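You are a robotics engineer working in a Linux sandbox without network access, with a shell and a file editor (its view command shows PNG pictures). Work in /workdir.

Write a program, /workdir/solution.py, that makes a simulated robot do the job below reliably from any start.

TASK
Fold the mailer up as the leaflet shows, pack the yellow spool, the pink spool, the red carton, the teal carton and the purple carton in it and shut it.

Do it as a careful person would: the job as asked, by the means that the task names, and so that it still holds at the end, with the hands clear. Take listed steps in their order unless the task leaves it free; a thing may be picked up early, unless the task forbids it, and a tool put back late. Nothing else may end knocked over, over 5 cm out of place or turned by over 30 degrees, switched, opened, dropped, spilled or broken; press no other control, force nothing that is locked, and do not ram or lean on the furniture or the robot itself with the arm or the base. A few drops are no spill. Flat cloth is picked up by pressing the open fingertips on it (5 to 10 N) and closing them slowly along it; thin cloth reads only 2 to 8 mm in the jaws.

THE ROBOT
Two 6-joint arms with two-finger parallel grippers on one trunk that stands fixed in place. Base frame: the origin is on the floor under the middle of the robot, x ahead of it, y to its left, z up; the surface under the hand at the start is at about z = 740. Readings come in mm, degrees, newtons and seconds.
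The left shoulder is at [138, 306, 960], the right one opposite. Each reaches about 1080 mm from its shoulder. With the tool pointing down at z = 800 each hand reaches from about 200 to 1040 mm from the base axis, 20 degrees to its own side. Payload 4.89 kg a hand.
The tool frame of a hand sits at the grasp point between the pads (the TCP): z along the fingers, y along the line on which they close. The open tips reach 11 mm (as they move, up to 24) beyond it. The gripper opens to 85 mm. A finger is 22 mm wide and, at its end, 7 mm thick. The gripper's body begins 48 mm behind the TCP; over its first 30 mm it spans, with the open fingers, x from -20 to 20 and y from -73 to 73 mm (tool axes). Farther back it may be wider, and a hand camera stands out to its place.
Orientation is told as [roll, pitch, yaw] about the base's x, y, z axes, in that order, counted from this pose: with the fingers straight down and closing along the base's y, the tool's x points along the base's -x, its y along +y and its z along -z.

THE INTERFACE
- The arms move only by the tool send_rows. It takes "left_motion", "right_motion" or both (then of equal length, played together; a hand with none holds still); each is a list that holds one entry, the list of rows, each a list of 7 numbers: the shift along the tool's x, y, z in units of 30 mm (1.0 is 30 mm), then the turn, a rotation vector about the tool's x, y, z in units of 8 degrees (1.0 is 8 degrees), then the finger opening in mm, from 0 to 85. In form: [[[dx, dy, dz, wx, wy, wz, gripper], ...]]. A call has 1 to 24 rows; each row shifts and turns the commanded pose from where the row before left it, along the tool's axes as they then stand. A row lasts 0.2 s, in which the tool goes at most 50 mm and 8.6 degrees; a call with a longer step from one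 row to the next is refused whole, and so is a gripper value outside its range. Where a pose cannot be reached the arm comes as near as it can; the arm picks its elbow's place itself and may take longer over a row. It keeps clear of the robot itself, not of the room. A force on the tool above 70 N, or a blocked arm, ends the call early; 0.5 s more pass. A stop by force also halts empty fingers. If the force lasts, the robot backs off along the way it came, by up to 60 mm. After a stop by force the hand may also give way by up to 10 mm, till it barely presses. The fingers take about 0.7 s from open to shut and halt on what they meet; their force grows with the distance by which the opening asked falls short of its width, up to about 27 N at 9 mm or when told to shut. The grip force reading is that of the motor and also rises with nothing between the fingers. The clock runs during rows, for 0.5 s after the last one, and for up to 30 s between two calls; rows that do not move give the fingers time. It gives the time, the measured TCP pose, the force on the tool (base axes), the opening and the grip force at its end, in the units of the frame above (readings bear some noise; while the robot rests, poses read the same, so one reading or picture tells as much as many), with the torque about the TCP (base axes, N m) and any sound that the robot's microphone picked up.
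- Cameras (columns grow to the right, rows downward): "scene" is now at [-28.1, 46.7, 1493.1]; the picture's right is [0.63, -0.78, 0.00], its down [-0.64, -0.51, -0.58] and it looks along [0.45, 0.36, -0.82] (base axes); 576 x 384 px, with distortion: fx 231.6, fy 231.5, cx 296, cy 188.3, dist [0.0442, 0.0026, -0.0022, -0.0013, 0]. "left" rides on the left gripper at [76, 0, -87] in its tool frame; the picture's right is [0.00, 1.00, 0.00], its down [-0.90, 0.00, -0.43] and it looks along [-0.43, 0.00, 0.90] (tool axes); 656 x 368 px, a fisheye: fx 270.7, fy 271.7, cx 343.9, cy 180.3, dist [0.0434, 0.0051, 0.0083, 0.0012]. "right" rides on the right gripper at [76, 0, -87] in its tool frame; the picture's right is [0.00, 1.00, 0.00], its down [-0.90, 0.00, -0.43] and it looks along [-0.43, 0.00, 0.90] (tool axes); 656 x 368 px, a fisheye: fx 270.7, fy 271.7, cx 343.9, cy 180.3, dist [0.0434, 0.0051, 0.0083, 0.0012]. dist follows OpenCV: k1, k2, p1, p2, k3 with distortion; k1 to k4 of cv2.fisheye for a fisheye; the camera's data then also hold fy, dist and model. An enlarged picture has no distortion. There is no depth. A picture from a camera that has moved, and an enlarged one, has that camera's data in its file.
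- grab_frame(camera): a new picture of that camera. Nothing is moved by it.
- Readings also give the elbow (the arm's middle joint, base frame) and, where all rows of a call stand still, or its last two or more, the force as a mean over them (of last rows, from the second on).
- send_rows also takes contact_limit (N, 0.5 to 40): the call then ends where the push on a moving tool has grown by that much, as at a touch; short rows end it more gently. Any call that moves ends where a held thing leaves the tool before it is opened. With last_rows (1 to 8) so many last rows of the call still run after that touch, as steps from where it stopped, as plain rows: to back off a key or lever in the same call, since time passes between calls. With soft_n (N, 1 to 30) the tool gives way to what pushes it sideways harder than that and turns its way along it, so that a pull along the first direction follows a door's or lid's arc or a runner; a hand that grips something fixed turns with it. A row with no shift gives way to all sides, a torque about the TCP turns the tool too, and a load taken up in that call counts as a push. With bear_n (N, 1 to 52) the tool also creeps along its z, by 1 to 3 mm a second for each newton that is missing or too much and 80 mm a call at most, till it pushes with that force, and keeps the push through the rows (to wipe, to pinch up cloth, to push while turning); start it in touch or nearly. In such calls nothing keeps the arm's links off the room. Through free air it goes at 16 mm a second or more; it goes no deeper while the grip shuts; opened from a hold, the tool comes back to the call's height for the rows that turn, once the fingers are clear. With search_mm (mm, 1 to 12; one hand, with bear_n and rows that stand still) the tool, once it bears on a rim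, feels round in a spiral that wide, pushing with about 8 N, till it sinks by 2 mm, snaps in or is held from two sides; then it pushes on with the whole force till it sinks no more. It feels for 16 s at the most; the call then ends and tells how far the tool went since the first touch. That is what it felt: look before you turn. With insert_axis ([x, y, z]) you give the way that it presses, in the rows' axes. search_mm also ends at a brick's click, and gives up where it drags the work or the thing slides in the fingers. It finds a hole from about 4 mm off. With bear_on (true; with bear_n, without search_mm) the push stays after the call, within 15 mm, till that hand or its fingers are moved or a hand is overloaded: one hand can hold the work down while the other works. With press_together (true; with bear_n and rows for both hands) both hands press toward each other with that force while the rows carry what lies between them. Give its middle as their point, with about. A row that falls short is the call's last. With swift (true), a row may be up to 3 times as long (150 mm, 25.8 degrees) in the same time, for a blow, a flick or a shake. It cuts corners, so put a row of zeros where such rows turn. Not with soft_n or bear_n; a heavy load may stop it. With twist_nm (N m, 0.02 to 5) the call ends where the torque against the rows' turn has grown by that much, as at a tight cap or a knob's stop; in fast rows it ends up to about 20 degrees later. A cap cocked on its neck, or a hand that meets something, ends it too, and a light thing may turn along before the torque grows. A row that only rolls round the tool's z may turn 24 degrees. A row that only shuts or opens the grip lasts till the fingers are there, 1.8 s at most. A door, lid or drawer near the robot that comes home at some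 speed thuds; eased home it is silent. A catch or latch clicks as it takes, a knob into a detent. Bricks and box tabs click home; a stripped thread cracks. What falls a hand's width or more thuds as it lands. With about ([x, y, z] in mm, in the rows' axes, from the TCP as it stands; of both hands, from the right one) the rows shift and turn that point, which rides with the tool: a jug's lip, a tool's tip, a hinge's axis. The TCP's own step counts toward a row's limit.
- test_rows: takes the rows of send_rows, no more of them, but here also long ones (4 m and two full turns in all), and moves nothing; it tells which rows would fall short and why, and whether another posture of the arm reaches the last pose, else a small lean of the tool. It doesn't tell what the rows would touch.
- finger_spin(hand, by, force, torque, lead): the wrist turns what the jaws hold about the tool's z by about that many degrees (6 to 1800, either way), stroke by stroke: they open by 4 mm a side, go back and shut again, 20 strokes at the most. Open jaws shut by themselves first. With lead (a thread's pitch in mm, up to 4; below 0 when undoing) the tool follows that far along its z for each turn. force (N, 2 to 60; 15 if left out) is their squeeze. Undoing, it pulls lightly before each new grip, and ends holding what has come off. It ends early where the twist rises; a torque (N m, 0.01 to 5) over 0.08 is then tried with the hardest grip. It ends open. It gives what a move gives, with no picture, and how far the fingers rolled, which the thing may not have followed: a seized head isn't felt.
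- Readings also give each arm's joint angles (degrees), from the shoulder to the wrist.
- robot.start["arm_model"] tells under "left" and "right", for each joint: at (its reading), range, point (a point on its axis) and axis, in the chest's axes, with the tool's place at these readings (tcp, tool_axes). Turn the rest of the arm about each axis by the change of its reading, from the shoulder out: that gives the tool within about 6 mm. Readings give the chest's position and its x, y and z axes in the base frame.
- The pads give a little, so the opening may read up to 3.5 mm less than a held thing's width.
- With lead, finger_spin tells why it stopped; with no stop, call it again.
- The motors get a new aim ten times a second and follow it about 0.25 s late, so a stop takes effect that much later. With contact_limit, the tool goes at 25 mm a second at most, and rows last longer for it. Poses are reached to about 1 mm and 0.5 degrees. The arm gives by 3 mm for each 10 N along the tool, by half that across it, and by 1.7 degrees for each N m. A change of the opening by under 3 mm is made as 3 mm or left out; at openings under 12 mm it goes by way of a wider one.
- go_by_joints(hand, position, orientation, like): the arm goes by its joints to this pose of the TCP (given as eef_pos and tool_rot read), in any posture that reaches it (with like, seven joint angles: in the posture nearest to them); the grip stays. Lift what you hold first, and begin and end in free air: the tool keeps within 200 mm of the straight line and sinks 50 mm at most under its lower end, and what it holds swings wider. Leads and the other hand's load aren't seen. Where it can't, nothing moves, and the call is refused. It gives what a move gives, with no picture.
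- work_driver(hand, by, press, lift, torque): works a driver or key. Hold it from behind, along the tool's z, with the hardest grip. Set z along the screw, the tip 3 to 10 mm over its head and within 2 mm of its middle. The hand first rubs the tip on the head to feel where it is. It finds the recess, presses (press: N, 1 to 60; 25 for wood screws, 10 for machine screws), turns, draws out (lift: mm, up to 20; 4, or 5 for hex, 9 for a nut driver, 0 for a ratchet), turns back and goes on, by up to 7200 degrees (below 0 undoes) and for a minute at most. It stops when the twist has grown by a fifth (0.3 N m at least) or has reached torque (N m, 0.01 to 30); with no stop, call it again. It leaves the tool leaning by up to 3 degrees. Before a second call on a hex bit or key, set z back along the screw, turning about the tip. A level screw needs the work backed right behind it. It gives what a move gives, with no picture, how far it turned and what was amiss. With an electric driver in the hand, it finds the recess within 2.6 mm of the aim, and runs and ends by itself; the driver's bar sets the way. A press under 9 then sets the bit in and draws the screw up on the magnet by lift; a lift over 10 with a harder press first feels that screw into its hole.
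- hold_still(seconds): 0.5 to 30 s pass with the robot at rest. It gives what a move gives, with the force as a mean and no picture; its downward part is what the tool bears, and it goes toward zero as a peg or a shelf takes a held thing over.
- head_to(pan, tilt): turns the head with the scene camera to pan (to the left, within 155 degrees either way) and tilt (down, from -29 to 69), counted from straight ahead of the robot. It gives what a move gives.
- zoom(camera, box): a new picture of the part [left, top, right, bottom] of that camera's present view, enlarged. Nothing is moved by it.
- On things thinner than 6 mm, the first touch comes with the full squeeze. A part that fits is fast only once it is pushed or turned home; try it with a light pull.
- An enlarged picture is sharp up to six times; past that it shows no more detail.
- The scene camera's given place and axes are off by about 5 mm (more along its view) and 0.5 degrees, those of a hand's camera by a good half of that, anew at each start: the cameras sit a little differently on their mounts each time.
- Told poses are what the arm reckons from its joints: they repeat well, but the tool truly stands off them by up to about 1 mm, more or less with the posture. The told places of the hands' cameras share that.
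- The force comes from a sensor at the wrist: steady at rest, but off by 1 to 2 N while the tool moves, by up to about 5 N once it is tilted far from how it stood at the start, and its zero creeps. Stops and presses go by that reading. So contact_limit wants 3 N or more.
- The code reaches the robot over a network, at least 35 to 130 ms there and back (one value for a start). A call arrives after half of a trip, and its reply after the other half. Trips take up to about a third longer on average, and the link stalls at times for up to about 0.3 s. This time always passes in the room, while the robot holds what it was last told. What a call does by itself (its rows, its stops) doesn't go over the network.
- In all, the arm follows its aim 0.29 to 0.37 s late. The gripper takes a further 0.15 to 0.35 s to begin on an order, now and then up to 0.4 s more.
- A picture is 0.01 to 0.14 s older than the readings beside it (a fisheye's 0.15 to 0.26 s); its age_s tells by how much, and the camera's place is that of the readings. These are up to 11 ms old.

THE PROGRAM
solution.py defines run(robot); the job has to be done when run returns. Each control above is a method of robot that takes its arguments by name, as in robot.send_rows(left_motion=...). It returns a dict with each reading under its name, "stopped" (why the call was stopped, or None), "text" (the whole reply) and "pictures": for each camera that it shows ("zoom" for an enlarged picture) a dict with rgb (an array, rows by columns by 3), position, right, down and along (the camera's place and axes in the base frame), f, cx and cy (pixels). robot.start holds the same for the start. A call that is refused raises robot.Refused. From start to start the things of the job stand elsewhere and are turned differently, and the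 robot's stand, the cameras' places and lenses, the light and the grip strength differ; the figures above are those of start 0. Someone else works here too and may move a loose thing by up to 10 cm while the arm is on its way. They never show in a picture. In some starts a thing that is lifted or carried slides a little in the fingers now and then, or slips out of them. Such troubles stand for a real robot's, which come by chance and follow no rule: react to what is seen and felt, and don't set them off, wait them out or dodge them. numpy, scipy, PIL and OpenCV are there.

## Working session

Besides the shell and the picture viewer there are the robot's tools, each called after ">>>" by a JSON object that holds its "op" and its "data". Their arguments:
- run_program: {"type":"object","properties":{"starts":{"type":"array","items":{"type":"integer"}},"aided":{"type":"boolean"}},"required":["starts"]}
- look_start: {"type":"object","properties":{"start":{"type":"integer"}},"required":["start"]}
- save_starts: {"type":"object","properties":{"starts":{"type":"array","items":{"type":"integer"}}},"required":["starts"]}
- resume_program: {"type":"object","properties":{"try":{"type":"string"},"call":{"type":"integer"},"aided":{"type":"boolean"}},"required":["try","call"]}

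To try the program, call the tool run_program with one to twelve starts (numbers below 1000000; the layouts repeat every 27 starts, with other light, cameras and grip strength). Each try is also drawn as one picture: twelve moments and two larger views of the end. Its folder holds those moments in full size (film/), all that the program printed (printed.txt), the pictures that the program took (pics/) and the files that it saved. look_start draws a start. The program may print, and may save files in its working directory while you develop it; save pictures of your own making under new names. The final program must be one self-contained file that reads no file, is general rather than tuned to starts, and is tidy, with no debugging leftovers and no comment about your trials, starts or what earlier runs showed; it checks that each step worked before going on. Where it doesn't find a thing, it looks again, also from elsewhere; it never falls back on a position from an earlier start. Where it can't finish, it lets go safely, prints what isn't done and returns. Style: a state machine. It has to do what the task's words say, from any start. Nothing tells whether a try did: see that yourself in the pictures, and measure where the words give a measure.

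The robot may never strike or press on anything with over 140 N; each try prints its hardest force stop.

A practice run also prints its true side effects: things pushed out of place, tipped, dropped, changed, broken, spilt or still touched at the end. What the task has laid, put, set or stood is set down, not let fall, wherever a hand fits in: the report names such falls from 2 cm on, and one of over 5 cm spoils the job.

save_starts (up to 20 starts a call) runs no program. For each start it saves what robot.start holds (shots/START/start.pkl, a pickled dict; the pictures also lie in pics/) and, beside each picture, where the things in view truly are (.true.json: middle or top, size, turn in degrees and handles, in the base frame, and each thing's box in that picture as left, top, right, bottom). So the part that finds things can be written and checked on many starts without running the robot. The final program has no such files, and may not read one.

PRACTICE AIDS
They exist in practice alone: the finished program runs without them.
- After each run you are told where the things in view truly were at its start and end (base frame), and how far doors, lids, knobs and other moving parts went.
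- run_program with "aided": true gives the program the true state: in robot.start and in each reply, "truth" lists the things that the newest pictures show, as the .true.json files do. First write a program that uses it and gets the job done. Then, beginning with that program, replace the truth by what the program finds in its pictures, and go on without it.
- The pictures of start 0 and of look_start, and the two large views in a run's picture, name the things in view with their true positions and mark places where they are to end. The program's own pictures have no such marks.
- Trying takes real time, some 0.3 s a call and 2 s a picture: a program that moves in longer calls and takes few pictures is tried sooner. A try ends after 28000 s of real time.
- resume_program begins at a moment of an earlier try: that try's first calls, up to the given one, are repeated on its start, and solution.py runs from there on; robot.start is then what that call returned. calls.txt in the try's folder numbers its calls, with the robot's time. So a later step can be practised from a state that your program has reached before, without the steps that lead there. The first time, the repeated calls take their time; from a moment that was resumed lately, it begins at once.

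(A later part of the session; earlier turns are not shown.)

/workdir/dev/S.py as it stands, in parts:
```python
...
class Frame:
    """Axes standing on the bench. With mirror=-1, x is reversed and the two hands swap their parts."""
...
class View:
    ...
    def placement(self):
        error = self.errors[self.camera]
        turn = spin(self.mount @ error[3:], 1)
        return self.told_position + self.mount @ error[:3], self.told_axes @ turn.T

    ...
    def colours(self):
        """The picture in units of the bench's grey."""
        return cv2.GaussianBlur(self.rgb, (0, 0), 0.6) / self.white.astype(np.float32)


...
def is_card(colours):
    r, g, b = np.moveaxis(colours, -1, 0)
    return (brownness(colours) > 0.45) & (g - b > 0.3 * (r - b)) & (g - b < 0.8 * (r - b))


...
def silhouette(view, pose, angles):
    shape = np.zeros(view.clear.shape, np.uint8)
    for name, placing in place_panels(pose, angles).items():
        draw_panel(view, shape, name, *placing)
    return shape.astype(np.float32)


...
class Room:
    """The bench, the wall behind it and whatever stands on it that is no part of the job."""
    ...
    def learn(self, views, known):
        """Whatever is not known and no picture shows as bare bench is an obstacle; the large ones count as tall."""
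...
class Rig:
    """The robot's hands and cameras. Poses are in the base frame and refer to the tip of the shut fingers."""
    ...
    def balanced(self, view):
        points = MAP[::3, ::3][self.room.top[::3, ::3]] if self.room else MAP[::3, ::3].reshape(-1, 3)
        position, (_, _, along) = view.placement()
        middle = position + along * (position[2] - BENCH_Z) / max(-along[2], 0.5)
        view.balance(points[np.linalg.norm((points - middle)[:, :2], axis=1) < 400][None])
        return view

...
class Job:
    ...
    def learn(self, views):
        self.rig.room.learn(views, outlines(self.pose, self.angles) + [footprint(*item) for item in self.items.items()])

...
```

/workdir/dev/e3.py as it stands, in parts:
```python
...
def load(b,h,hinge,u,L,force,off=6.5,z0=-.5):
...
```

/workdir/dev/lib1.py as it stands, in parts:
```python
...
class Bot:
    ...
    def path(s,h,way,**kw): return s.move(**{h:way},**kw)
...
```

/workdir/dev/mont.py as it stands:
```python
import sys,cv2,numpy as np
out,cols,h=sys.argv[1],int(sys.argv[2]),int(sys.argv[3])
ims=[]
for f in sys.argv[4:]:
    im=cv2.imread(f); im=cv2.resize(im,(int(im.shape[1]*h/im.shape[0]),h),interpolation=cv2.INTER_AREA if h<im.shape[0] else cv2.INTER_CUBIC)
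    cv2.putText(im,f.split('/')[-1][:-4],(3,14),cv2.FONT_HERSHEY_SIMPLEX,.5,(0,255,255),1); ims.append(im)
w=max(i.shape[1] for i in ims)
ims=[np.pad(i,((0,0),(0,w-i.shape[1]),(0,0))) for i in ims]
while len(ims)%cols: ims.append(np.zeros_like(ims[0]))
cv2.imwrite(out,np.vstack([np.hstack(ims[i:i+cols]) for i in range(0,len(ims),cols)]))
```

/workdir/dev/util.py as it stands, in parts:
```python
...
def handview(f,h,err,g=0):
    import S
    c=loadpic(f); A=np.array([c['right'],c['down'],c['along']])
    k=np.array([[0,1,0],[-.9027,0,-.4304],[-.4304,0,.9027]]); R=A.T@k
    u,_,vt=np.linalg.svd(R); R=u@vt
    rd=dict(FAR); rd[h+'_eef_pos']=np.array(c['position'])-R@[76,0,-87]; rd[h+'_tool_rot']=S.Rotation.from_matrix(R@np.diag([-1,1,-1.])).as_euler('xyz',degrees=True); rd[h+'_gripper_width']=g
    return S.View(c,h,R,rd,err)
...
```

```bash
cd /workdir && ls runs/063_start311/pics | grep png | sed -n 1,90p | tr '\n' ' '; echo; grep -n "" runs/063_start311/calls.txt | sed -n 100,140p | cut -c1-120; cat dev/log.py; cat dev/util.py
```

```text
000_left.png 000_right.png 000_scene.png 001_scene.png 002_left.png 003_right.png 006_zoom.png 008_left.png 011_left.png 015_right.png 018_right.png 020_zoom.png 021_scene.png 022_left.png 023_right.png 026_left.png 027_zoom.png 029_left.png 033_right.png 036_right.png 049_zoom.png 052_zoom.png 053_left.png 054_right.png 056_zoom.png 057_left.png 058_right.png 063_zoom.png 064_left.png 065_right.png 066_zoom.png 067_left.png 068_right.png 070_zoom.png 071_left.png 072_right.png 075_zoom.png 076_left.png 077_right.png 082_zoom.png 083_left.png 084_right.png 085_zoom.png 086_left.png 087_right.png 089_zoom.png 092_left.png 094_left.png 098_right.png 101_right.png 103_zoom.png 106_zoom.png 107_left.png 108_right.png 111_zoom.png 112_left.png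 113_right.png 128_zoom.png 129_left.png 130_right.png 133_zoom.png 134_left.png 135_right.png 138_zoom.png 139_left.png 140_right.png 155_zoom.png 156_left.png 157_right.png 160_zoom.png 161_left.png 162_right.png 165_zoom.png 166_left.png 167_right.png 170_zoom.png 171_left.png 172_right.png 180_zoom.png 181_left.png 182_right.png 185_zoom.png 186_left.png 187_right.png 189_zoom.png 190_left.png 191_right.png 195_zoom.png 196_left.png 197_right.png 
100:100 192.0 s send_rows
101:101 193.0 s send_rows
102:102 197.7 s send_rows
103:103 202.2 s hold_still
104:104 203.7 s send_rows
105:105 204.8 s send_rows
106:106 206.2 s send_rows
107:107 206.3 s zoom
108:108 206.4 s grab_frame
109:109 206.5 s grab_frame
110:110 209.2 s send_rows
111:111 209.2 s zoom
112:112 209.4 s grab_frame
113:113 209.4 s grab_frame
114:114 211.0 s send_rows
115:115 213.7 s send_rows
116:116 213.8 s zoom
117:117 213.8 s grab_frame
118:118 213.9 s grab_frame
119:119 217.1 s send_rows
120:120 218.8 s send_rows
121:121 219.9 s send_rows
122:122 222.8 s send_rows
123:123 224.3 s send_rows
124:124 225.1 s send_rows
125:125 226.2 s send_rows
126:126 230.8 s send_rows
127:127 235.4 s hold_still
128:128 236.9 s send_rows
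129:129 237.9 s send_rows
130:130 239.4 s send_rows
131:131 239.5 s zoom
132:132 239.6 s grab_frame
133:133 239.7 s grab_frame
134:134 242.7 s send_rows
135:135 244.7 s send_rows
136:136 244.8 s zoom
137:137 244.9 s grab_frame
138:138 245.0 s grab_frame
139:139 247.9 s send_rows
140:140 248.0 s zoom


# ---- dev logging
import time as _time
np.set_printoptions(suppress=True,precision=1,linewidth=220)
_T={}; _F=open('log.txt','w'); _J=[None]; _N=[0]
def _log(*a): print(*a,file=_F,flush=True)
def _ab(n): return ''.join(w[0] for w in n.split()[1:]) if n!='mailer lid' else 'lid'
def _truth(L):
    fresh=[t for t in L.get('truth',[])]
    for t in fresh: _T[t['name']]=t
    return ' '.join(f"{_ab(t['name'])}={t['now']:.0f}" for t in sorted(fresh,key=lambda t:t['name']) if 'now' in t and t['name'].startswith('mailer') and abs(t['now'])>1.5)
_call=Rig.call
def _c(self,control,**a):
    L=_call(self,control,**a); _N[0]+=1; s=_truth(L); J=_J[0]
    if control=='send_rows' and J.pose is not None:
        f=Frame(J.pose); o=[]
        for h in HANDS:
            if h+'_motion' in a:
                ax=from_rpy(L[h+'_tool_rot']); o.append(f"{h[0]}{f.local(L[h+'_eef_pos']+ax@TIP)} F{(L[h+'_ft_force']-self.unloaded[h])@f.axes} w{L[h+'_gripper_width']}")
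        ex=[l[:70]+l[70:][-70:]*('reach' in l) for l in L['text'].split('\n') if not l.startswith(('time_s','left_','right_','chest','head pan','left joints','right joints','stops so far'))]
        import sys; fr=sys._getframe(1); names=[]
        while fr: 
            if fr.f_code.co_name not in('play','_pl','go','_w','run','<module>','travel','grip') and fr.f_globals is globals(): names.append(f'{fr.f_code.co_name}:{fr.f_lineno}')
            fr=fr.f_back
        _log(' ',_N[0],L['time_s'],names[0] if names else '',*o,'|',s,*ex,L.get('heard') or '')
    return L
Rig.call=_c
def _wrap(name):
    f=getattr(Job,name)
    def _w(self,*a,**k):
        _J[0]=self
        if name not in('locate','travel'): _log('##',name,*[x for x in a if isinstance(x,str)],'call',_N[0],'t',self.rig.readings['time_s'],'cpu',round(_time.process_time()))
        try: r=f(self,*a,**k)
        except Failed as e: _log('!! FAILED',name,e); raise
        m=_T.get('mailer')
        if name in('locate','calibrate'):
            _log('  @',name,self.pose,'err',m and np.array([*(self.pose[:2]-m['centre'][:2]),wrap(self.pose[2]-m['yaw'])]),'tilt',m and m['tilt'],'share',_S[0],'|',' '.join(f"{_ab(n)}={t['now']:.0f}" for n,t in sorted(_T.items()) if 'now' in t and n.startswith('mailer') and abs(t['now'])>1.5))
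        if name=='calibrate': _log('   errors',*self.rig.errors.values())
        if name in('survey','pick','put_aside','pack_item'):
            _log('   items',*[f"{n.split()[0]}{p}"+(f"e{p[:2]-_T[n]['centre'][:2]}" if n in _T else '') for n,p in self.items.items() if name=='survey' or any(n is x or (isinstance(x,str) and n==x) for x in a) or (name=='pack_item' and n in self.packed)])
        if name=='survey':
            import pickle; pickle.dump((self.rig.room.__dict__|{'bench':self.rig.room.bench.__dict__},self.pose,self.items),open('room.pkl','wb'))
        return r
    setattr(Job,name,_w)
for _n in('survey','arrange','fold_side','fold_ears','fold_front','crease_wing','crease_flap','fold_back','pack_item','shut_lid','locate','calibrate','pick','put_aside','slide','search_item','recover','lay_flat','draw_clear','check_contents'): _wrap(_n)
_fi=fit_item
def fit_item(view,name,near,floor=0.0):
    r=_fi(view,name,near,floor); import sys
    if sys._getframe(1).f_code.co_name!='find_item': _log('   fit',name,view.camera,r[0],round(r[1],2),r[0][:2]-_T[name]['centre'][:2] if name in _T else '')
    return r
_ff=fit_fallen
def fit_fallen(views,name,*a):
    r=_ff(views,name,*a); _log('   fallen',name,r[0],round(azimuth(r[1][:,0])),round(math.degrees(math.acos(min(1,abs(r[1][2,2]))))),'truth',_T.get(name)); return r
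_S=[0]; _fit=fit_mailer
def fit_mailer(*a,**k):
    r=_fit(*a,**k); _S[0]=round(r[2],2); return r
import pickle as _pk
_SN={}
def _snap(J,name):
    r=J.rig
    if r.room is None or J.places is None: return
    d={k:v for k,v in J.__dict__.items() if k not in('rig','handlers','held','steps')}
    _SN[_N[0]]=_pk.dumps((name,d,r.errors,{h:tuple(p) for h,p in r.aim.items()},r.unloaded,{h:tuple(p) for h,p in r.parked.items()},r.room.bench.__dict__,r.room.depth,np.packbits(r.room.bare)))
    _pk.dump(_SN,open('snaps.pkl','wb'))
def _ws(name):
    f=getattr(Job,name)
    def _w(self): _snap(self,name); return f(self)
    _w.__name__=name
    setattr(Job,name,_w)
for _n in('arrange','fold_side','fold_ears','fold_front','crease_wing','crease_flap','fold_back','pack_item','shut_lid'): _ws(_n)
def _restore(robot,blob,call):
    name,d,err,aim,unl,parked,bench,depth,bare=_pk.loads(blob)
    J=Job(robot); _J[0]=J; _N[0]=call; J.__dict__.update(d); J.tries=collections.Counter(J.tries); J.packed={n:p if len(p)==3 else J.on_mailer(n) for n,p in J.packed.items()}; r=J.rig; r.errors.update(err); r.unloaded=unl
    r.aim={h:r.measured(h,p[2]) for h,p in aim.items()}; r.parked={h:Pose(*p) for h,p in parked.items()}
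    b=Frame(); b.__dict__.update(bench); r.room=Room(b,depth); r.room.bare=np.unpackbits(bare)[:r.room.bare.size].reshape(r.room.bare.shape)>0; r.room.learn([],[])
    r.look('scene')
    return J,next(s for s,h in J.handlers.items() if h.__name__==name)
import json,pickle,numpy as np,cv2
def loadpic(f):
    c=json.load(open(f[:-4]+'.json')); c['rgb']=cv2.imread(f)[:,:,::-1].copy(); return c
FAR={f'{h}_{k}':v for h,s in(('left',1),('right',-1)) for k,v in(('eef_pos',[0,s*1000,900]),('tool_rot',[0,0,0]),('gripper_width',0))}
def handview(f,h,err,g=0):
    import S
    c=loadpic(f); A=np.array([c['right'],c['down'],c['along']])
    k=np.array([[0,1,0],[-.9027,0,-.4304],[-.4304,0,.9027]]); R=A.T@k
    u,_,vt=np.linalg.svd(R); R=u@vt
    rd=dict(FAR); rd[h+'_eef_pos']=np.array(c['position'])-R@[76,0,-87]; rd[h+'_tool_rot']=S.Rotation.from_matrix(R@np.diag([-1,1,-1.])).as_euler('xyz',degrees=True); rd[h+'_gripper_width']=g
    return S.View(c,h,R,rd,err)
def startviews(k):
    import S
    s=pickle.load(open(f'/workdir/shots/{k}/start.pkl','rb')); err={c:np.zeros(6) for c in('scene','left','right')}
    sc=s['pictures']['scene']; out={'scene':S.View(sc,'scene',np.array([sc[a] for a in('right','down','along')]).T,s,err)}
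    for h in S.HANDS: out[h]=S.View(s['pictures'][h],h,S.from_rpy(s[h+'_tool_rot']),s,err)
    return out,s
def survey(k):
    import S,os
    from lay import layout
    f=f'/workdir/dev/cache/{k}.pkl'
    if os.path.exists(f): return pickle.load(open(f,'rb'))
    vs,s=startviews(k); v=vs['scene']; T=layout(k); m=T['mailer']; p=S.vec(*m['centre'][:2],m['yaw'])
    v.balance(S.MAP); p0=S.search_mailer(v,{},(600,0),range(-180,180,5))[0]; v.errors['scene'][:3]=v.mount.T@[*(p-p0)[:2],0]
    for w in vs.values(): w.balance(S.Frame(p).point(S.grid(range(-260,260,10),range(-170,330,10))))
    room=S.Room(*S.find_bench(v,p)); items={n:S.vec(*T[n]['centre'][:2],T[n]['yaw']) for n in S.ITEMS}
    room.learn(list(vs.values()),S.outlines(p,{})+[S.footprint(*i) for i in items.items()])
    room.learn([],[S.vec(*q[:2],0)+np.array([S.heading(a)*130 for a in range(0,360,20)]) for q in items.values() if q[0]<600])
    os.makedirs('/workdir/dev/cache',exist_ok=True); pickle.dump((room,p,items),open(f,'wb')); return room,p,items
```

```bash
cd /workdir && P=runs/063_start311/pics; python3 dev/mont.py /tmp/m.png 3 380 $P/128_zoom.png $P/129_left.png $P/130_right.png $P/155_zoom.png $P/156_left.png $P/157_right.png; grep "@ locate" runs/063_start311/log.txt | sed -n 14,32p | cut -c1-150
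```

```text
  @ locate [463.5 -68.4 -80.2] err [-0.5 -0.4 -0.2] tilt 0 share 1.0 | 
  @ locate [464.  -68.2 -80.3] err [ 0.  -0.2 -0.3] tilt 0 share 1.0 | 
  @ locate [464.2 -68.7 -80.2] err [-0.8 -0.7 -0.2] tilt 0 share 0.99 | 
  @ locate [464.5 -69.2 -80.3] err [-0.5 -0.2 -0.3] tilt 0 share 0.98 | rbe=-30 rfe=-30 rs=88
  @ locate [464.6 -69.  -80.3] err [-0.4  0.  -0.3] tilt 0 share 0.96 | rbe=-30 rfe=-30 rs=88
  @ locate [464.7 -68.5 -80.3] err [-0.3 -0.5 -0.3] tilt 0 share 0.96 | rbe=-30 rfe=-30 rs=88
  @ locate [465.1 -68.1 -80.3] err [-0.9 -0.1 -0.3] tilt 0 share 0.73 | lbe=-33 lfe=-33 ls=89 rbe=-30 rfe=-30 rs=88
  @ locate [465.1 -68.  -80.3] err [-0.9 -0.  -0.3] tilt 0 share 0.73 | lbe=-33 lfe=-33 ls=89 rbe=-30 rfe=-30 rs=88
  @ locate [465.1 -68.2 -80.3] err [-0.9 -0.2 -0.3] tilt 0 share 0.67 | lbe=-33 lfe=-33 ls=89 rbe=-30 rfe=-30 rs=88
  @ locate [465.3 -67.5 -80.2] err [-0.7 -0.5 -0.2] tilt 0 share 0.64 | lbe=-33 lfe=-33 ls=89 rbe=-30 rfe=-30 rs=88
  @ locate [465.7 -67.3 -80.2] err [-0.3 -0.3 -0.2] tilt 0 share 0.7 | lbe=-37 lfe=-37 ls=93 rbe=-30 rfe=-30 rs=88
  @ locate [465.5 -67.2 -80.2] err [-0.5 -0.2 -0.2] tilt 0 share 0.65 | lbe=-37 lfe=-37 ls=93 rbe=-30 rfe=-30 rs=88
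  @ locate [465.6 -67.3 -80.2] err [-0.4 -0.3 -0.2] tilt 0 share 0.68 | lbe=-37 lfe=-37 ls=93 rbe=-30 rfe=-30 rs=88
  @ locate [465.6 -66.8 -80.2] err [-0.4 -0.8 -0.2] tilt 0 share 0.65 | lbe=-37 lfe=-37 ls=93 rbe=-30 rfe=-30 rs=88
  @ locate [465.7 -66.6 -80.2] err [-0.3 -0.6 -0.2] tilt 0 share 0.72 | lbe=-40 lfe=-40 ls=94 rbe=-30 rfe=-30 rs=88
  @ locate [465.7 -66.4 -80.2] err [-0.3 -0.4 -0.2] tilt 0 share 0.73 | lbe=-40 lfe=-40 ls=94 rbe=-30 rfe=-30 rs=88
  @ locate [465.8 -66.5 -80.2] err [-0.2 -0.5 -0.2] tilt 0 share 0.67 | lbe=-40 lfe=-40 ls=94 rbe=-30 rfe=-30 rs=88
  @ locate [466.  -65.7 -80.1] err [-1.  -0.7 -0.1] tilt 0 share 0.61 | lbe=-40 lfe=-40 ls=94 rbe=-30 rfe=-30 rs=88
  @ locate [466.5 -65.  -80.1] err [-0.5 -1.  -0.1] tilt 0 share 0.73 | lbe=-40 lfe=-40 ls=94 rbe=-30 rfe=-30 rs=88
```

View /tmp/m.png

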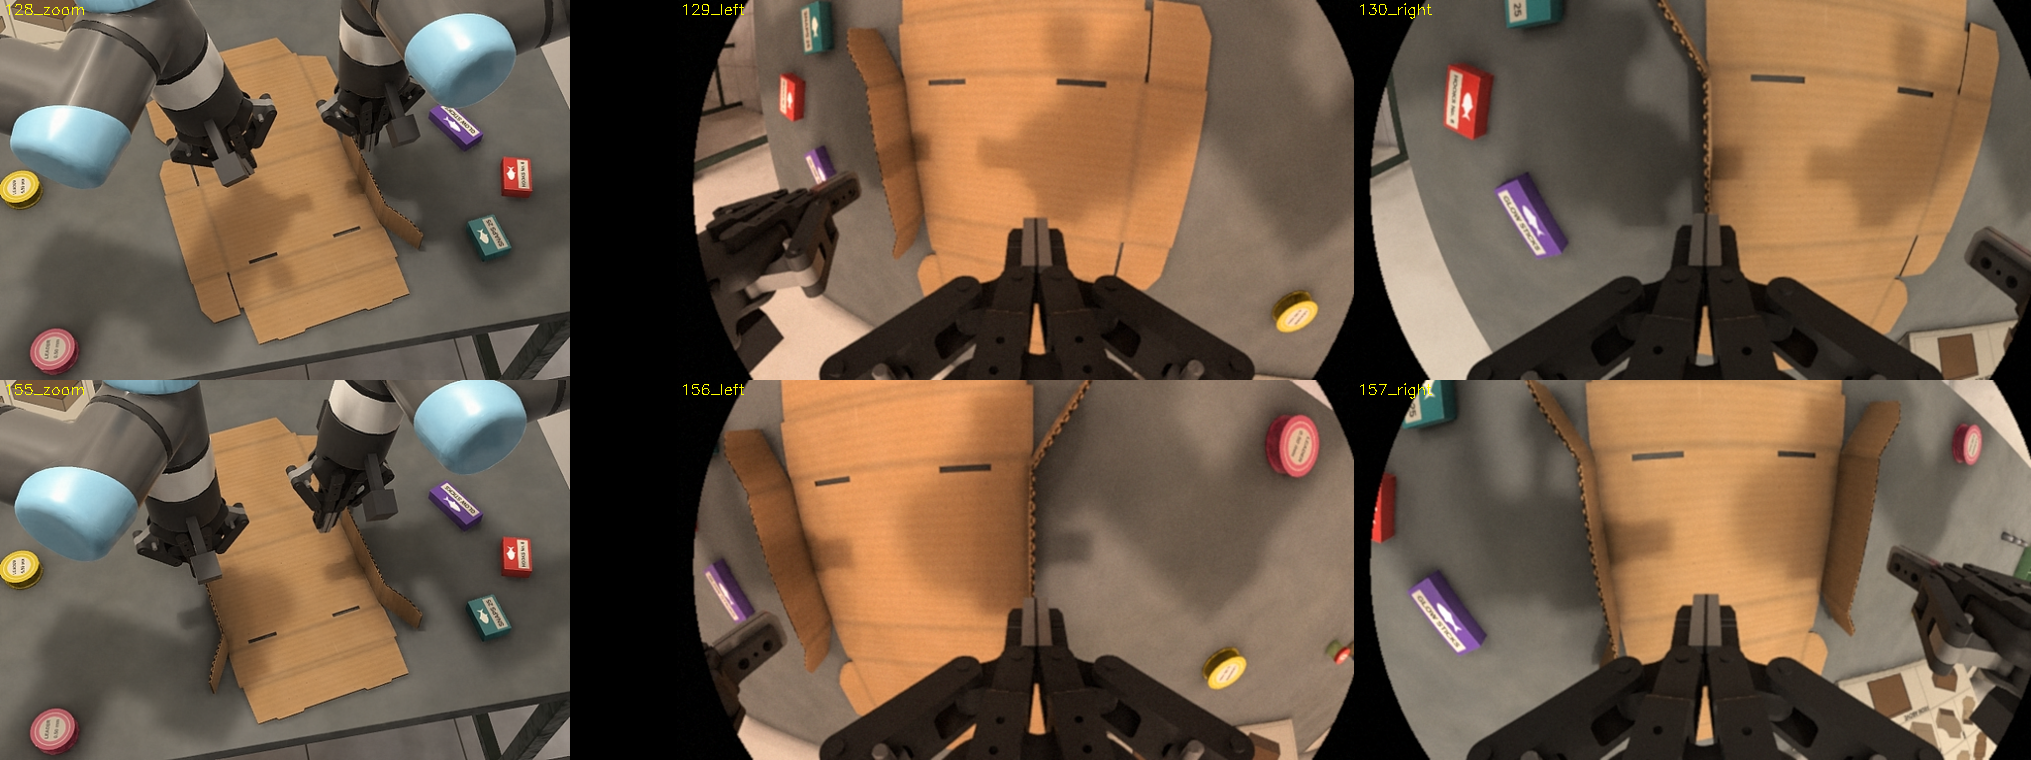

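```bash
cd /workdir && cat src/g_rig.py
```

```text
# ---------------------------------------------------------------- moving the hands

Pose = collections.namedtuple("Pose", "tip axes opening")
LENS, GAZE = vec(76, 0, -87) - TIP, vec(-0.43, 0, 0.9)
LOAD_BALLS = np.array([(*(heading(a) * 30 + TIP - Z * 8), 10) for a in range(0, 360, 45)])


def raised(pose, height):
    return pose._replace(tip=pose.tip + Z * height)


def hand_gap(balls, things):
    """The room between the hand and wrist of an arm and a tree of points."""
    near = balls[..., :HAND_BALLS + 5, :]
    return (things.query(near[..., :3], distance_upper_bound=70)[0] - near[..., 3]).min(-1)


def jaw_gap(grip, things):
    """The room between a tree of points and the space that the fingers of a grip take up or sweep as they close."""
    x, y, z = abs((things.data - grip.tip) @ grip.axes + Z * (TIP[2] - tip_depth(grip.opening - 15) + 25)).T
    return np.max([x - 11, y - grip.opening / 2 - 9, z - 25], 0).min()


def turn_between(a, b):
    return np.degrees(Rotation.from_matrix(a.T @ b).as_rotvec())


def blend(a, b, count):
    turn = turn_between(a.axes, b.axes)
    return [Pose(a.tip + (b.tip - a.tip) * t, a.axes @ spin(turn, t), b.opening) for t in np.linspace(0, 1, count + 1)[1:]]


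def rows_between(a, b, step):
    return math.ceil(max(np.linalg.norm(b.tip - a.tip) / step, np.linalg.norm(turn_between(a.axes, b.axes)) / 8, 0.5))


def row(a, b):
    shift = a.axes.T @ (b.tip - b.axes @ TIP - a.tip) + TIP
    return [float(value) for value in (*shift / 30, *turn_between(a.axes, b.axes) / 8, b.opening)]


def lean_and_camera(axes):
    lean = np.cross(Z, -axes[:, 2])
    lean *= math.degrees(math.acos(min(-axes[2, 2], 1))) / (np.linalg.norm(lean) + 1e-9)
    return lean, azimuth(spin(lean, -1) @ axes[:, 0])


def sweep(hand, a, b, count=None):
    """Evenly spaced tips and axes from one pose to another, turning the way that the wrist allows."""
    (lean0, camera0), (lean1, camera1) = lean_and_camera(a.axes), lean_and_camera(b.axes)
    for turn in sorted(wrap(camera1 - camera0) + vec(0, 360, -360), key=abs):
        needed = max(np.linalg.norm(b.tip - a.tip) / 38, math.hypot(turn, np.linalg.norm(lean1 - lean0)) / 7.5)
        times = np.linspace(0, 1, count or int(needed) + 2)
        tips = a.tip + (b.tip - a.tip) * times[:, None]
        axes = np.array([spin(lean0 + (lean1 - lean0) * t, 1) @ tool(camera0 + turn * t) for t in times])
        if abs(np.diff(solve_arm(hand, tips - axes @ TIP, axes)[0][:, 5])).max() < 180:
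            break
    return tips, axes


class Rig:
    """The robot's hands and cameras. Poses are in the base frame and refer to the tip of the shut fingers."""

    def __init__(self, robot):
        self.robot, self.readings = robot, robot.start
        self.errors = {camera: np.zeros(6) for camera in ("scene", *HANDS)}
        self.aim = {hand: self.measured(hand, float(np.clip(self.width(hand), 0, 85))) for hand in HANDS}
        self.unloaded = {hand: np.zeros(3) for hand in HANDS}
        self.heard, self.room, self.parked, self.scene = "", None, {}, None

    def width(self, hand):
        return self.readings[f"{hand}_gripper_width"]

    def measured(self, hand, opening):
        axes = from_rpy(self.readings[f"{hand}_tool_rot"])
        return Pose(self.readings[f"{hand}_eef_pos"] + axes @ TIP, axes, opening)

    def force(self, hand):
        return self.readings[f"{hand}_ft_force"] - self.unloaded[hand]

    def tare(self, hand):
        self.unloaded[hand] = vec(*self.readings[f"{hand}_ft_force"])

    def call(self, control, **arguments):
        try:
            return getattr(self.robot, control)(**arguments)
        except self.robot.Refused as refusal:
            raise Failed(f"{control} was refused: {refusal}") from None

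    def wait(self, seconds):
        self.readings = self.call("hold_still", seconds=seconds)

    def play(self, ways, step=40, pause=0, insist=0, **options):
        """Takes hands through their lists of poses together, going on after up to `insist` stops.

        Returns whether a contact limit ended the move.
        """
        tracks = {hand: [self.aim[hand]] for hand in ways}
        for leg in range(max(map(len, ways.values()))):
            goals = {hand: way[min(leg, len(way) - 1)] for hand, way in ways.items()}
            count = max(rows_between(tracks[hand][-1], goal, step) for hand, goal in goals.items())
            for hand, goal in goals.items():
                tracks[hand] += blend(tracks[hand][-1], goal, count)
        for track in tracks.values():
            track += track[-1:] * pause
        for begin in range(0, len(track) - 1, 24):
            parts = {hand: track[begin:begin + 25] for hand, track in tracks.items()}
            self.readings = self.call("send_rows", **options, **{
                f"{hand}_motion": [[row(a, b) for a, b in zip(part, part[1:])]] for hand, part in parts.items()})
            self.heard += str(self.readings.get("heard") or "")
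            stopped, short = self.readings["stopped"], "out of reach" in self.readings["text"]
            for hand, part in parts.items():
                self.aim[hand] = self.measured(hand, part[-1].opening) if stopped or short else part[-1]
            for hand in set(HANDS) - set(parts):
                if stopped and np.linalg.norm(self.force(hand)) < 4:
                    self.aim[hand] = self.measured(hand, self.aim[hand].opening)
            if stopped and "contact_limit" in options:
                return True
            if stopped and insist:
                done = begin + max(int(re.search(r"row (\d+)|$", stopped)[1] or 0) - 2, 0)
                return self.play({hand: track[done + 1:] for hand, track in tracks.items()}, step, insist=insist - 1)
            if stopped or short:
                raise Failed(stopped or "a pose was out of reach")
        return False

    def crossing(self, hand, start, goal, count, things, loaded):
        """The lowest way from one pose to another that clears the things on the bench, its ease and the arm's spheres."""
        tips, axes = sweep(hand, start, goal, count)
        if loaded:
            tips[:-1, 2] = start.tip[2]
        opening = max(start.opening, goal.opening)
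        lifts = np.arange(0, 230, 6.0)
        lifted = tips + lifts[:, None, None] * Z
        ease, balls = arm_ease(self.room, hand, lifted, np.broadcast_to(axes, lifted.shape + (3,)), opening)
        gap = hand_gap(balls, things)
        if loaded:
            centres = (lifted - axes @ TIP)[:, :, None] + LOAD_BALLS[:, :3] @ axes.transpose(0, 2, 1)
            gap = np.minimum(gap + 6, things.query(centres, distance_upper_bound=70)[0].min(-1) - 8)
        heights = tips[:, 2] + lifts[np.minimum(np.minimum(ease, gap), 8).argmax(0)]
        heights = np.where(heights > tips[:, 2], heights, 0)
        tips[:, 2] = np.maximum(tips[:, 2], ndimage.maximum_filter1d(heights, 3))
        tips[:, 2] = np.minimum(np.maximum.accumulate(tips[:, 2]), np.maximum.accumulate(tips[::-1, 2])[::-1])
        ease, balls = arm_ease(self.room, hand, tips, axes, opening)
        way = [Pose(tip, turn, goal.opening) for tip, turn in zip(tips, axes)]
        return [way[0]._replace(opening=start.opening)] + way[1:] + [goal], ease.min(), balls

    def rehearse(self, stages, things, loaded):
        """The ways for a list of stages, and the least room that the arms have on them."""
        poses, all_ways, worst = dict(self.aim), [], 6
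        for goals in stages:
            count = max(len(sweep(hand, poses[hand], goal)[0]) for hand, goal in goals.items())
            ways, balls = {}, {hand: arm_ease(self.room, hand, *pose)[1][None] for hand, pose in poses.items()}
            for hand, goal in goals.items():
                ways[hand], ease, balls[hand] = self.crossing(hand, poses[hand], goal, count, things, loaded)
                poses[hand], worst = goal, min(worst, ease + 6)
            gaps = ball_gap(balls["left"], balls["right"])
            worst = min(worst, gaps.min() - min(gaps[0], gaps[-1] if goals is stages[-1] else 8, 8) + 8, gaps.min() + 30)
            all_ways.append(ways)
        return worst, all_ways

    def travel(self, goals, things, loaded=False):
        """Brings hands to new poses through free air, one after the other or by way of a parking place if need be."""
        plans = [[goals]] + [[{hand: goals[hand]} for hand in order if hand in goals] for order in (HANDS, HANDS[::-1])]
        for hand in HANDS:
            if OTHER[hand] in goals:
                plans.append([{hand: self.parked[hand]}] + [{h: goals[h]} for h in (OTHER[hand], hand) if h in goals])
        best = None
        for plan in plans:
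            rehearsal = self.rehearse(plan, things, loaded)
            if best is None or rehearsal[0] > best[0] + 1:
                best = rehearsal
            if best[0] >= 6:
                break
        if best[0] < -10:
            raise Failed("the arms have no room for a move")
        for ways in best[1]:
            self.play(ways, step=45, pause=2 * (ways is best[1][-1]))
        for hand in goals:
            aim = self.aim[hand]
            actual = self.measured(hand, aim.opening)
            if np.linalg.norm(actual.tip - aim.tip) > 1.8 or np.linalg.norm(turn_between(actual.axes, aim.axes)) > 0.8:
                self.aim[hand] = actual
            self.tare(hand)

    def view(self, picture, camera):
        mount = self.aim[camera].axes if camera in HANDS else np.array(
            [picture[k] for k in ("right", "down", "along")]).T
        view = View(picture, camera, mount, self.readings, self.errors)
        if camera == "scene":
            self.scene = view
        return self.balanced(view)

    def balanced(self, view):
        points = MAP[::3, ::3][self.room.top[::3, ::3]] if self.room else MAP[::3, ::3].reshape(-1, 3)
        position, (_, _, along) = view.placement()
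        middle = position + along * (position[2] - BENCH_Z) / max(-along[2], 0.5)
        view.balance(points[np.linalg.norm((points - middle)[:, :2], axis=1) < 400][None])
        return view

    def look(self, camera):
        return self.view(self.call("grab_frame", camera=camera)["pictures"][camera], camera)

    def zoom(self, points):
        """An enlarged picture from the scene camera that takes in these points."""
        pixels, size = self.scene.project(points), self.scene.clear.shape[::-1]
        low, high = pixels.min(0) - 12, pixels.max(0) + 12
        half = max((high - low) / (3, 2)) * vec(1.5, 1)
        middle = np.clip((low + high) / 2, half, size - half)
        box = np.clip([middle - half, middle + half], 0, size).ravel()
        picture = self.call("zoom", camera="scene", box=[int(v) for v in box])["pictures"]["zoom"]
        return self.balanced(View(picture, "scene", self.scene.mount, self.readings, self.errors))

    def turn_head(self, pan, tilt):
        self.readings = self.call("head_to", pan=float(pan), tilt=float(tilt))
        return self.look("scene")

    def find_parking(self, work):
        for hand in HANDS:
            tips = grid((320, 380, 440), -SIGN[hand] * np.arange(300, 720, 40), BENCH_Z + 290).reshape(-1, 3)
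            ease = arm_ease(self.room, hand, tips, np.tile(tool(180), (len(tips), 1, 1)))[0]
            away = np.minimum(np.linalg.norm(tips[:, :2] - work[:2], axis=1), 430)
            self.parked[hand] = Pose(tips[(np.minimum(ease, 30) + away / 10 - abs(tips[:, 1]) / 100).argmax()], tool(180), 0)

    def ease_alone(self, hand, tip, axes, opening=0):
        """How comfortably an arm takes these poses while the other one is parked, and its spheres."""
        ease, balls = arm_ease(self.room, hand, tip, axes, opening)
        parked = arm_ease(self.room, OTHER[hand], *self.parked[OTHER[hand]])[1]
        return np.minimum(ease, ball_gap(balls, parked) - 12), balls

    def viewpoints(self, hand, target, count, things, slanting=False):
        """Poses from which a hand's camera looks at a point, from well different sides.

        Slanting views are taken from close by, between the open fingers.
        """
        leans, distances, opening = ((-8,), (230, 290, 350), 85) if slanting else ((20, 0, -15), (310, 370, 450), 0)
        options = []
        for camera, lean, distance in itertools.product(range(0, 360, 20), leans, distances):
            axes = tool(camera, lean, camera + 180)
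            tip = target - axes @ (GAZE * distance + LENS)
            ease, balls = self.ease_alone(hand, tip, axes, opening)
            detour = abs(solve_arm(hand, tip, axes)[0][5]) / (40 if slanting else 12)
            if min(ease, hand_gap(balls, things)) > 12:
                options.append((lean / 3 - distance / 15 - detour, camera, Pose(tip, axes, opening)))
        groups = itertools.combinations(options, min(count, len(options)))
        best = max(groups, key=lambda group: sum(option[0] for option in group)
                   + sum(min(abs(wrap(a[1] - b[1])), 140) / 3 for a, b in itertools.combinations(group, 2)))
        return sorted((option[2] for option in best), key=lambda pose: solve_arm(hand, *pose[:2])[0][5])


class Hand:
    """One hand, moved in a frame on the bench."""

    def __init__(self, rig, name, frame):
        self.rig, self.name, self.frame = rig, name, frame

    def way(self, *stops):
        """Poses for a list of stops: a tip, or a tip (None to stay) with axes (None to keep) and an opening."""
        poses = [self.rig.aim[self.name]]
        for stop in stops:
            tip, axes, opening = (*stop, None)[:3] if isinstance(stop, tuple) else (stop, None, None)
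            last = poses[-1]
            poses.append(Pose(last.tip if tip is None else self.frame.point(tip),
                              last.axes if axes is None else self.frame.tool(axes),
                              last.opening if opening is None else opening))
        return {self.name: poses[1:]}

    def go(self, *stops, **how):
        return self.rig.play(self.way(*stops), **how)

    def grip(self, opening, pause=3):
        self.go((None, None, opening), pause=pause, insist=2)
        return self.rig.width(self.name)

    def aim(self):
        return self.frame.local(self.rig.aim[self.name].tip)

    def tip(self):
        return self.frame.local(self.rig.measured(self.name, 0).tip)

    def force(self):
        return self.rig.force(self.name) @ self.frame.axes

    def rise(self, height):
        tip = self.tip()
        self.go(tip + Z * 10, vec(*tip[:2], max(height, tip[2] + 12)), insist=1)
```

```bash
cd /workdir/dev && ./cat >/dev/null 2>&1; cat > t20.py <<'E'
import S,pickle,numpy as np,cv2,sys
from util import *
R='/workdir/runs/063_start311/'
sn=pickle.load(open(R+'snaps.pkl','rb'))
print(sorted(sn))
name,d,err,aim,unl,parked,bench,depth,bare=pickle.loads(sn[109])
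b=S.Frame(); b.__dict__.update(bench); room=S.Room(b,depth); room.bare=np.unpackbits(bare)[:room.bare.size].reshape(room.bare.shape)>0; room.learn([],[])
class RG: pass
rg=RG(); rg.room=room
ims=[]
base=d['angles']; print(base,d['pose'])
shapes=[{**base,'left side':a,'left front ear':e,'left back ear':e} for a,e in((90,-35),(0,0),(25,0),(50,0))]
for f,h in(('156_left','left'),('157_right','right')):
    v=handview(R+'pics/'+f+'.png',h,err); S.Rig.balanced(rg,v); print(v.white)
    c=v.colours(); card=S.is_card(c)
    votes=np.where(card,1,-1)*v.clear; area=(np.linalg.norm(v.placement()[0]-S.Frame(d['pose']).origin)/v.lens['f'])**2
    print([round(float((S.silhouette(v,d['pose'],a)*votes).sum()*area)) for a in shapes])
    ims.append((np.dstack([card*255,S.silhouette(v,d['pose'],shapes[0])*128,v.clear*128])).astype(np.uint8))
cv2.imwrite('/tmp/m.png',np.hstack(ims))
E
python3 t20.py
```

```text
[21, 37, 52, 69, 85, 109, 135, 138, 158, 161, 181, 184, 222, 225, 263, 280, 283]
{'right side': 90, 'right front ear': -35, 'right back ear': -35} [464.47796321 -69.18181567 -80.33834547]
[1. 1. 1.]
[52174, 61218, 61438, 59401]
[127.82178 119.04492 106.78223]
[45088, 43250, 43040, 42441]
```

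View /tmp/m.png

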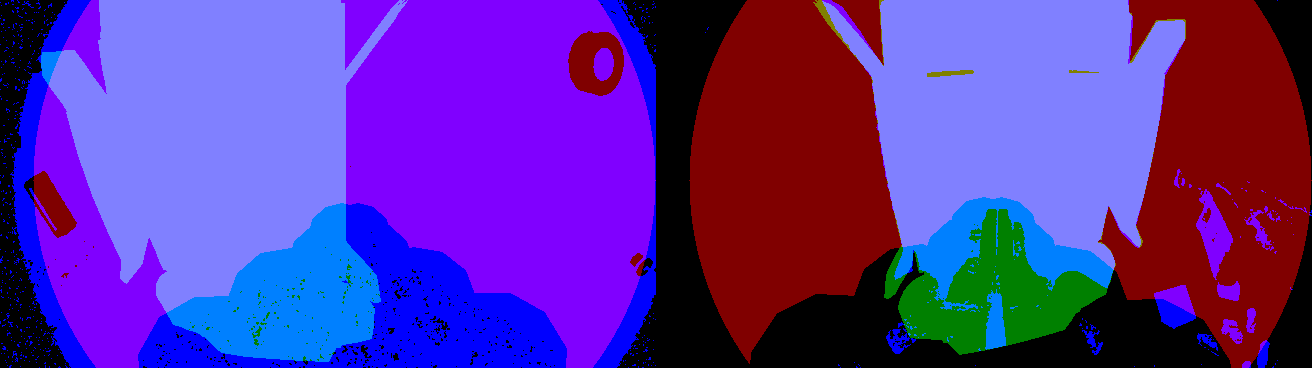

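```bash
cd /workdir/dev && cat > t21.py <<'E'
import S,pickle,numpy as np,cv2,sys,glob,os
from util import *
rows=[]
seen=set()
for d in sorted(glob.glob('/workdir/runs/*_start*'))+sorted(glob.glob('/workdir/shots/*')):
    k=d.split('start')[-1] if 'runs' in d else d.split('/')[-1]
    if k in seen: continue
    fs=[f'{d}/pics/000_{c}.png' for c in('scene','left','right')]
    if not all(map(os.path.exists,fs)): continue
    seen.add(k)
    for c,f in zip(('scene','left','right'),fs):
        im=cv2.imread(f)[:,:,::-1].astype(float)
        H,W,_=im.shape; p=im[10:int(H*.55),W//5:4*W//5].reshape(-1,3) if c!='scene' else im[H//4:3*H//4,W//5:4*W//5].reshape(-1,3)
        p=p[p.max(1)>50]
        q=np.log((p[:,[0,2]]+1)/(p[:,1:2]+1)); q=q[(q[:,0]-q[:,1]<.6)]
        h,a,b=np.histogram2d(*q.T,bins=60,range=[[-.6,.6]]*2); i,j=np.unravel_index(cv2.GaussianBlur(h,(0,0),1).argmax(),h.shape)
        w=np.exp([a[i]+.01,0,b[j]+.01]); rows.append((np.ptp(w)/w.max(),k,c,w.round(2)))
rows.sort(key=lambda r:r[0]); print(len(rows))
print(np.percentile([r[0] for r in rows],[5,25,50,75,90,95,99]).round(2))
for r in rows[-14:]: print(round(r[0],2),*r[1:])
print(sorted(rows,key=lambda r:r[3][0]/r[3][2])[:4])
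E
python3 t21.py; ls ../shots | tr '\n' ' '; grep -n "balance\|white" ../src/*.py
```

```text
207
[0.01 0.03 0.06 0.1  0.13 0.16 0.2 ]
0.15 21 right [1.05 1.   0.9 ]
0.16 315 scene [1.09 1.   0.91]
0.16 11 right [0.91 1.   1.09]
0.16 296 scene [1.05 1.   0.88]
0.16 311 right [1.07 1.   0.9 ]
0.16 25 right [1.07 1.   0.9 ]
0.18 8 right [1.07 1.   0.88]
0.18 251 left [1.07 1.   0.88]
0.18 296 left [1.09 1.   0.9 ]
0.2 2 scene [1.12 1.   0.9 ]
0.2 315 left [1.12 1.   0.9 ]
0.2 8 scene [1.09 1.   0.88]
0.21 8 left [1.09 1.   0.86]
0.29 311 left [1.19 1.   0.84]
[(np.float64(0.16472978858872803), '11', 'right', array([0.91, 1.  , 1.09])), (np.float64(0.14785621103378865), '11', 'left', array([0.93, 1.  , 1.09])), (np.float64(0.13064176460119425), '0', 'right', array([0.91, 1.  , 1.05])), (np.float64(0.09516258196404045), '219', 'scene', array([0.93, 1.  , 1.03]))]
0 1 10 11 12 13 14 15 16 17 18 19 2 20 21 22 23 24 25 26 3 4 5 6 7 8 9 ../src/c_view.py:13:        self.white = np.ones(3)
../src/c_view.py:68:    def balance(self, points):
../src/c_view.py:74:            self.white = np.median(grey, 0)
../src/c_view.py:78:        return cv2.GaussianBlur(self.rgb, (0, 0), 0.6) / self.white.astype(np.float32)
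../src/e_find.py:57:        view.balance(Frame(guess).point(SURROUNDINGS))
../src/g_rig.py:193:        return self.balanced(view)
../src/g_rig.py:195:    def balanced(self, view):
../src/g_rig.py:199:        view.balance(points[np.linalg.norm((points - middle)[:, :2], axis=1) < 400][None])
../src/g_rig.py:213:        return self.balanced(View(picture, "scene", self.scene.mount, self.readings, self.errors))
../src/i_job.py:536:        self.learn([rig.balanced(view) for view in views])
```

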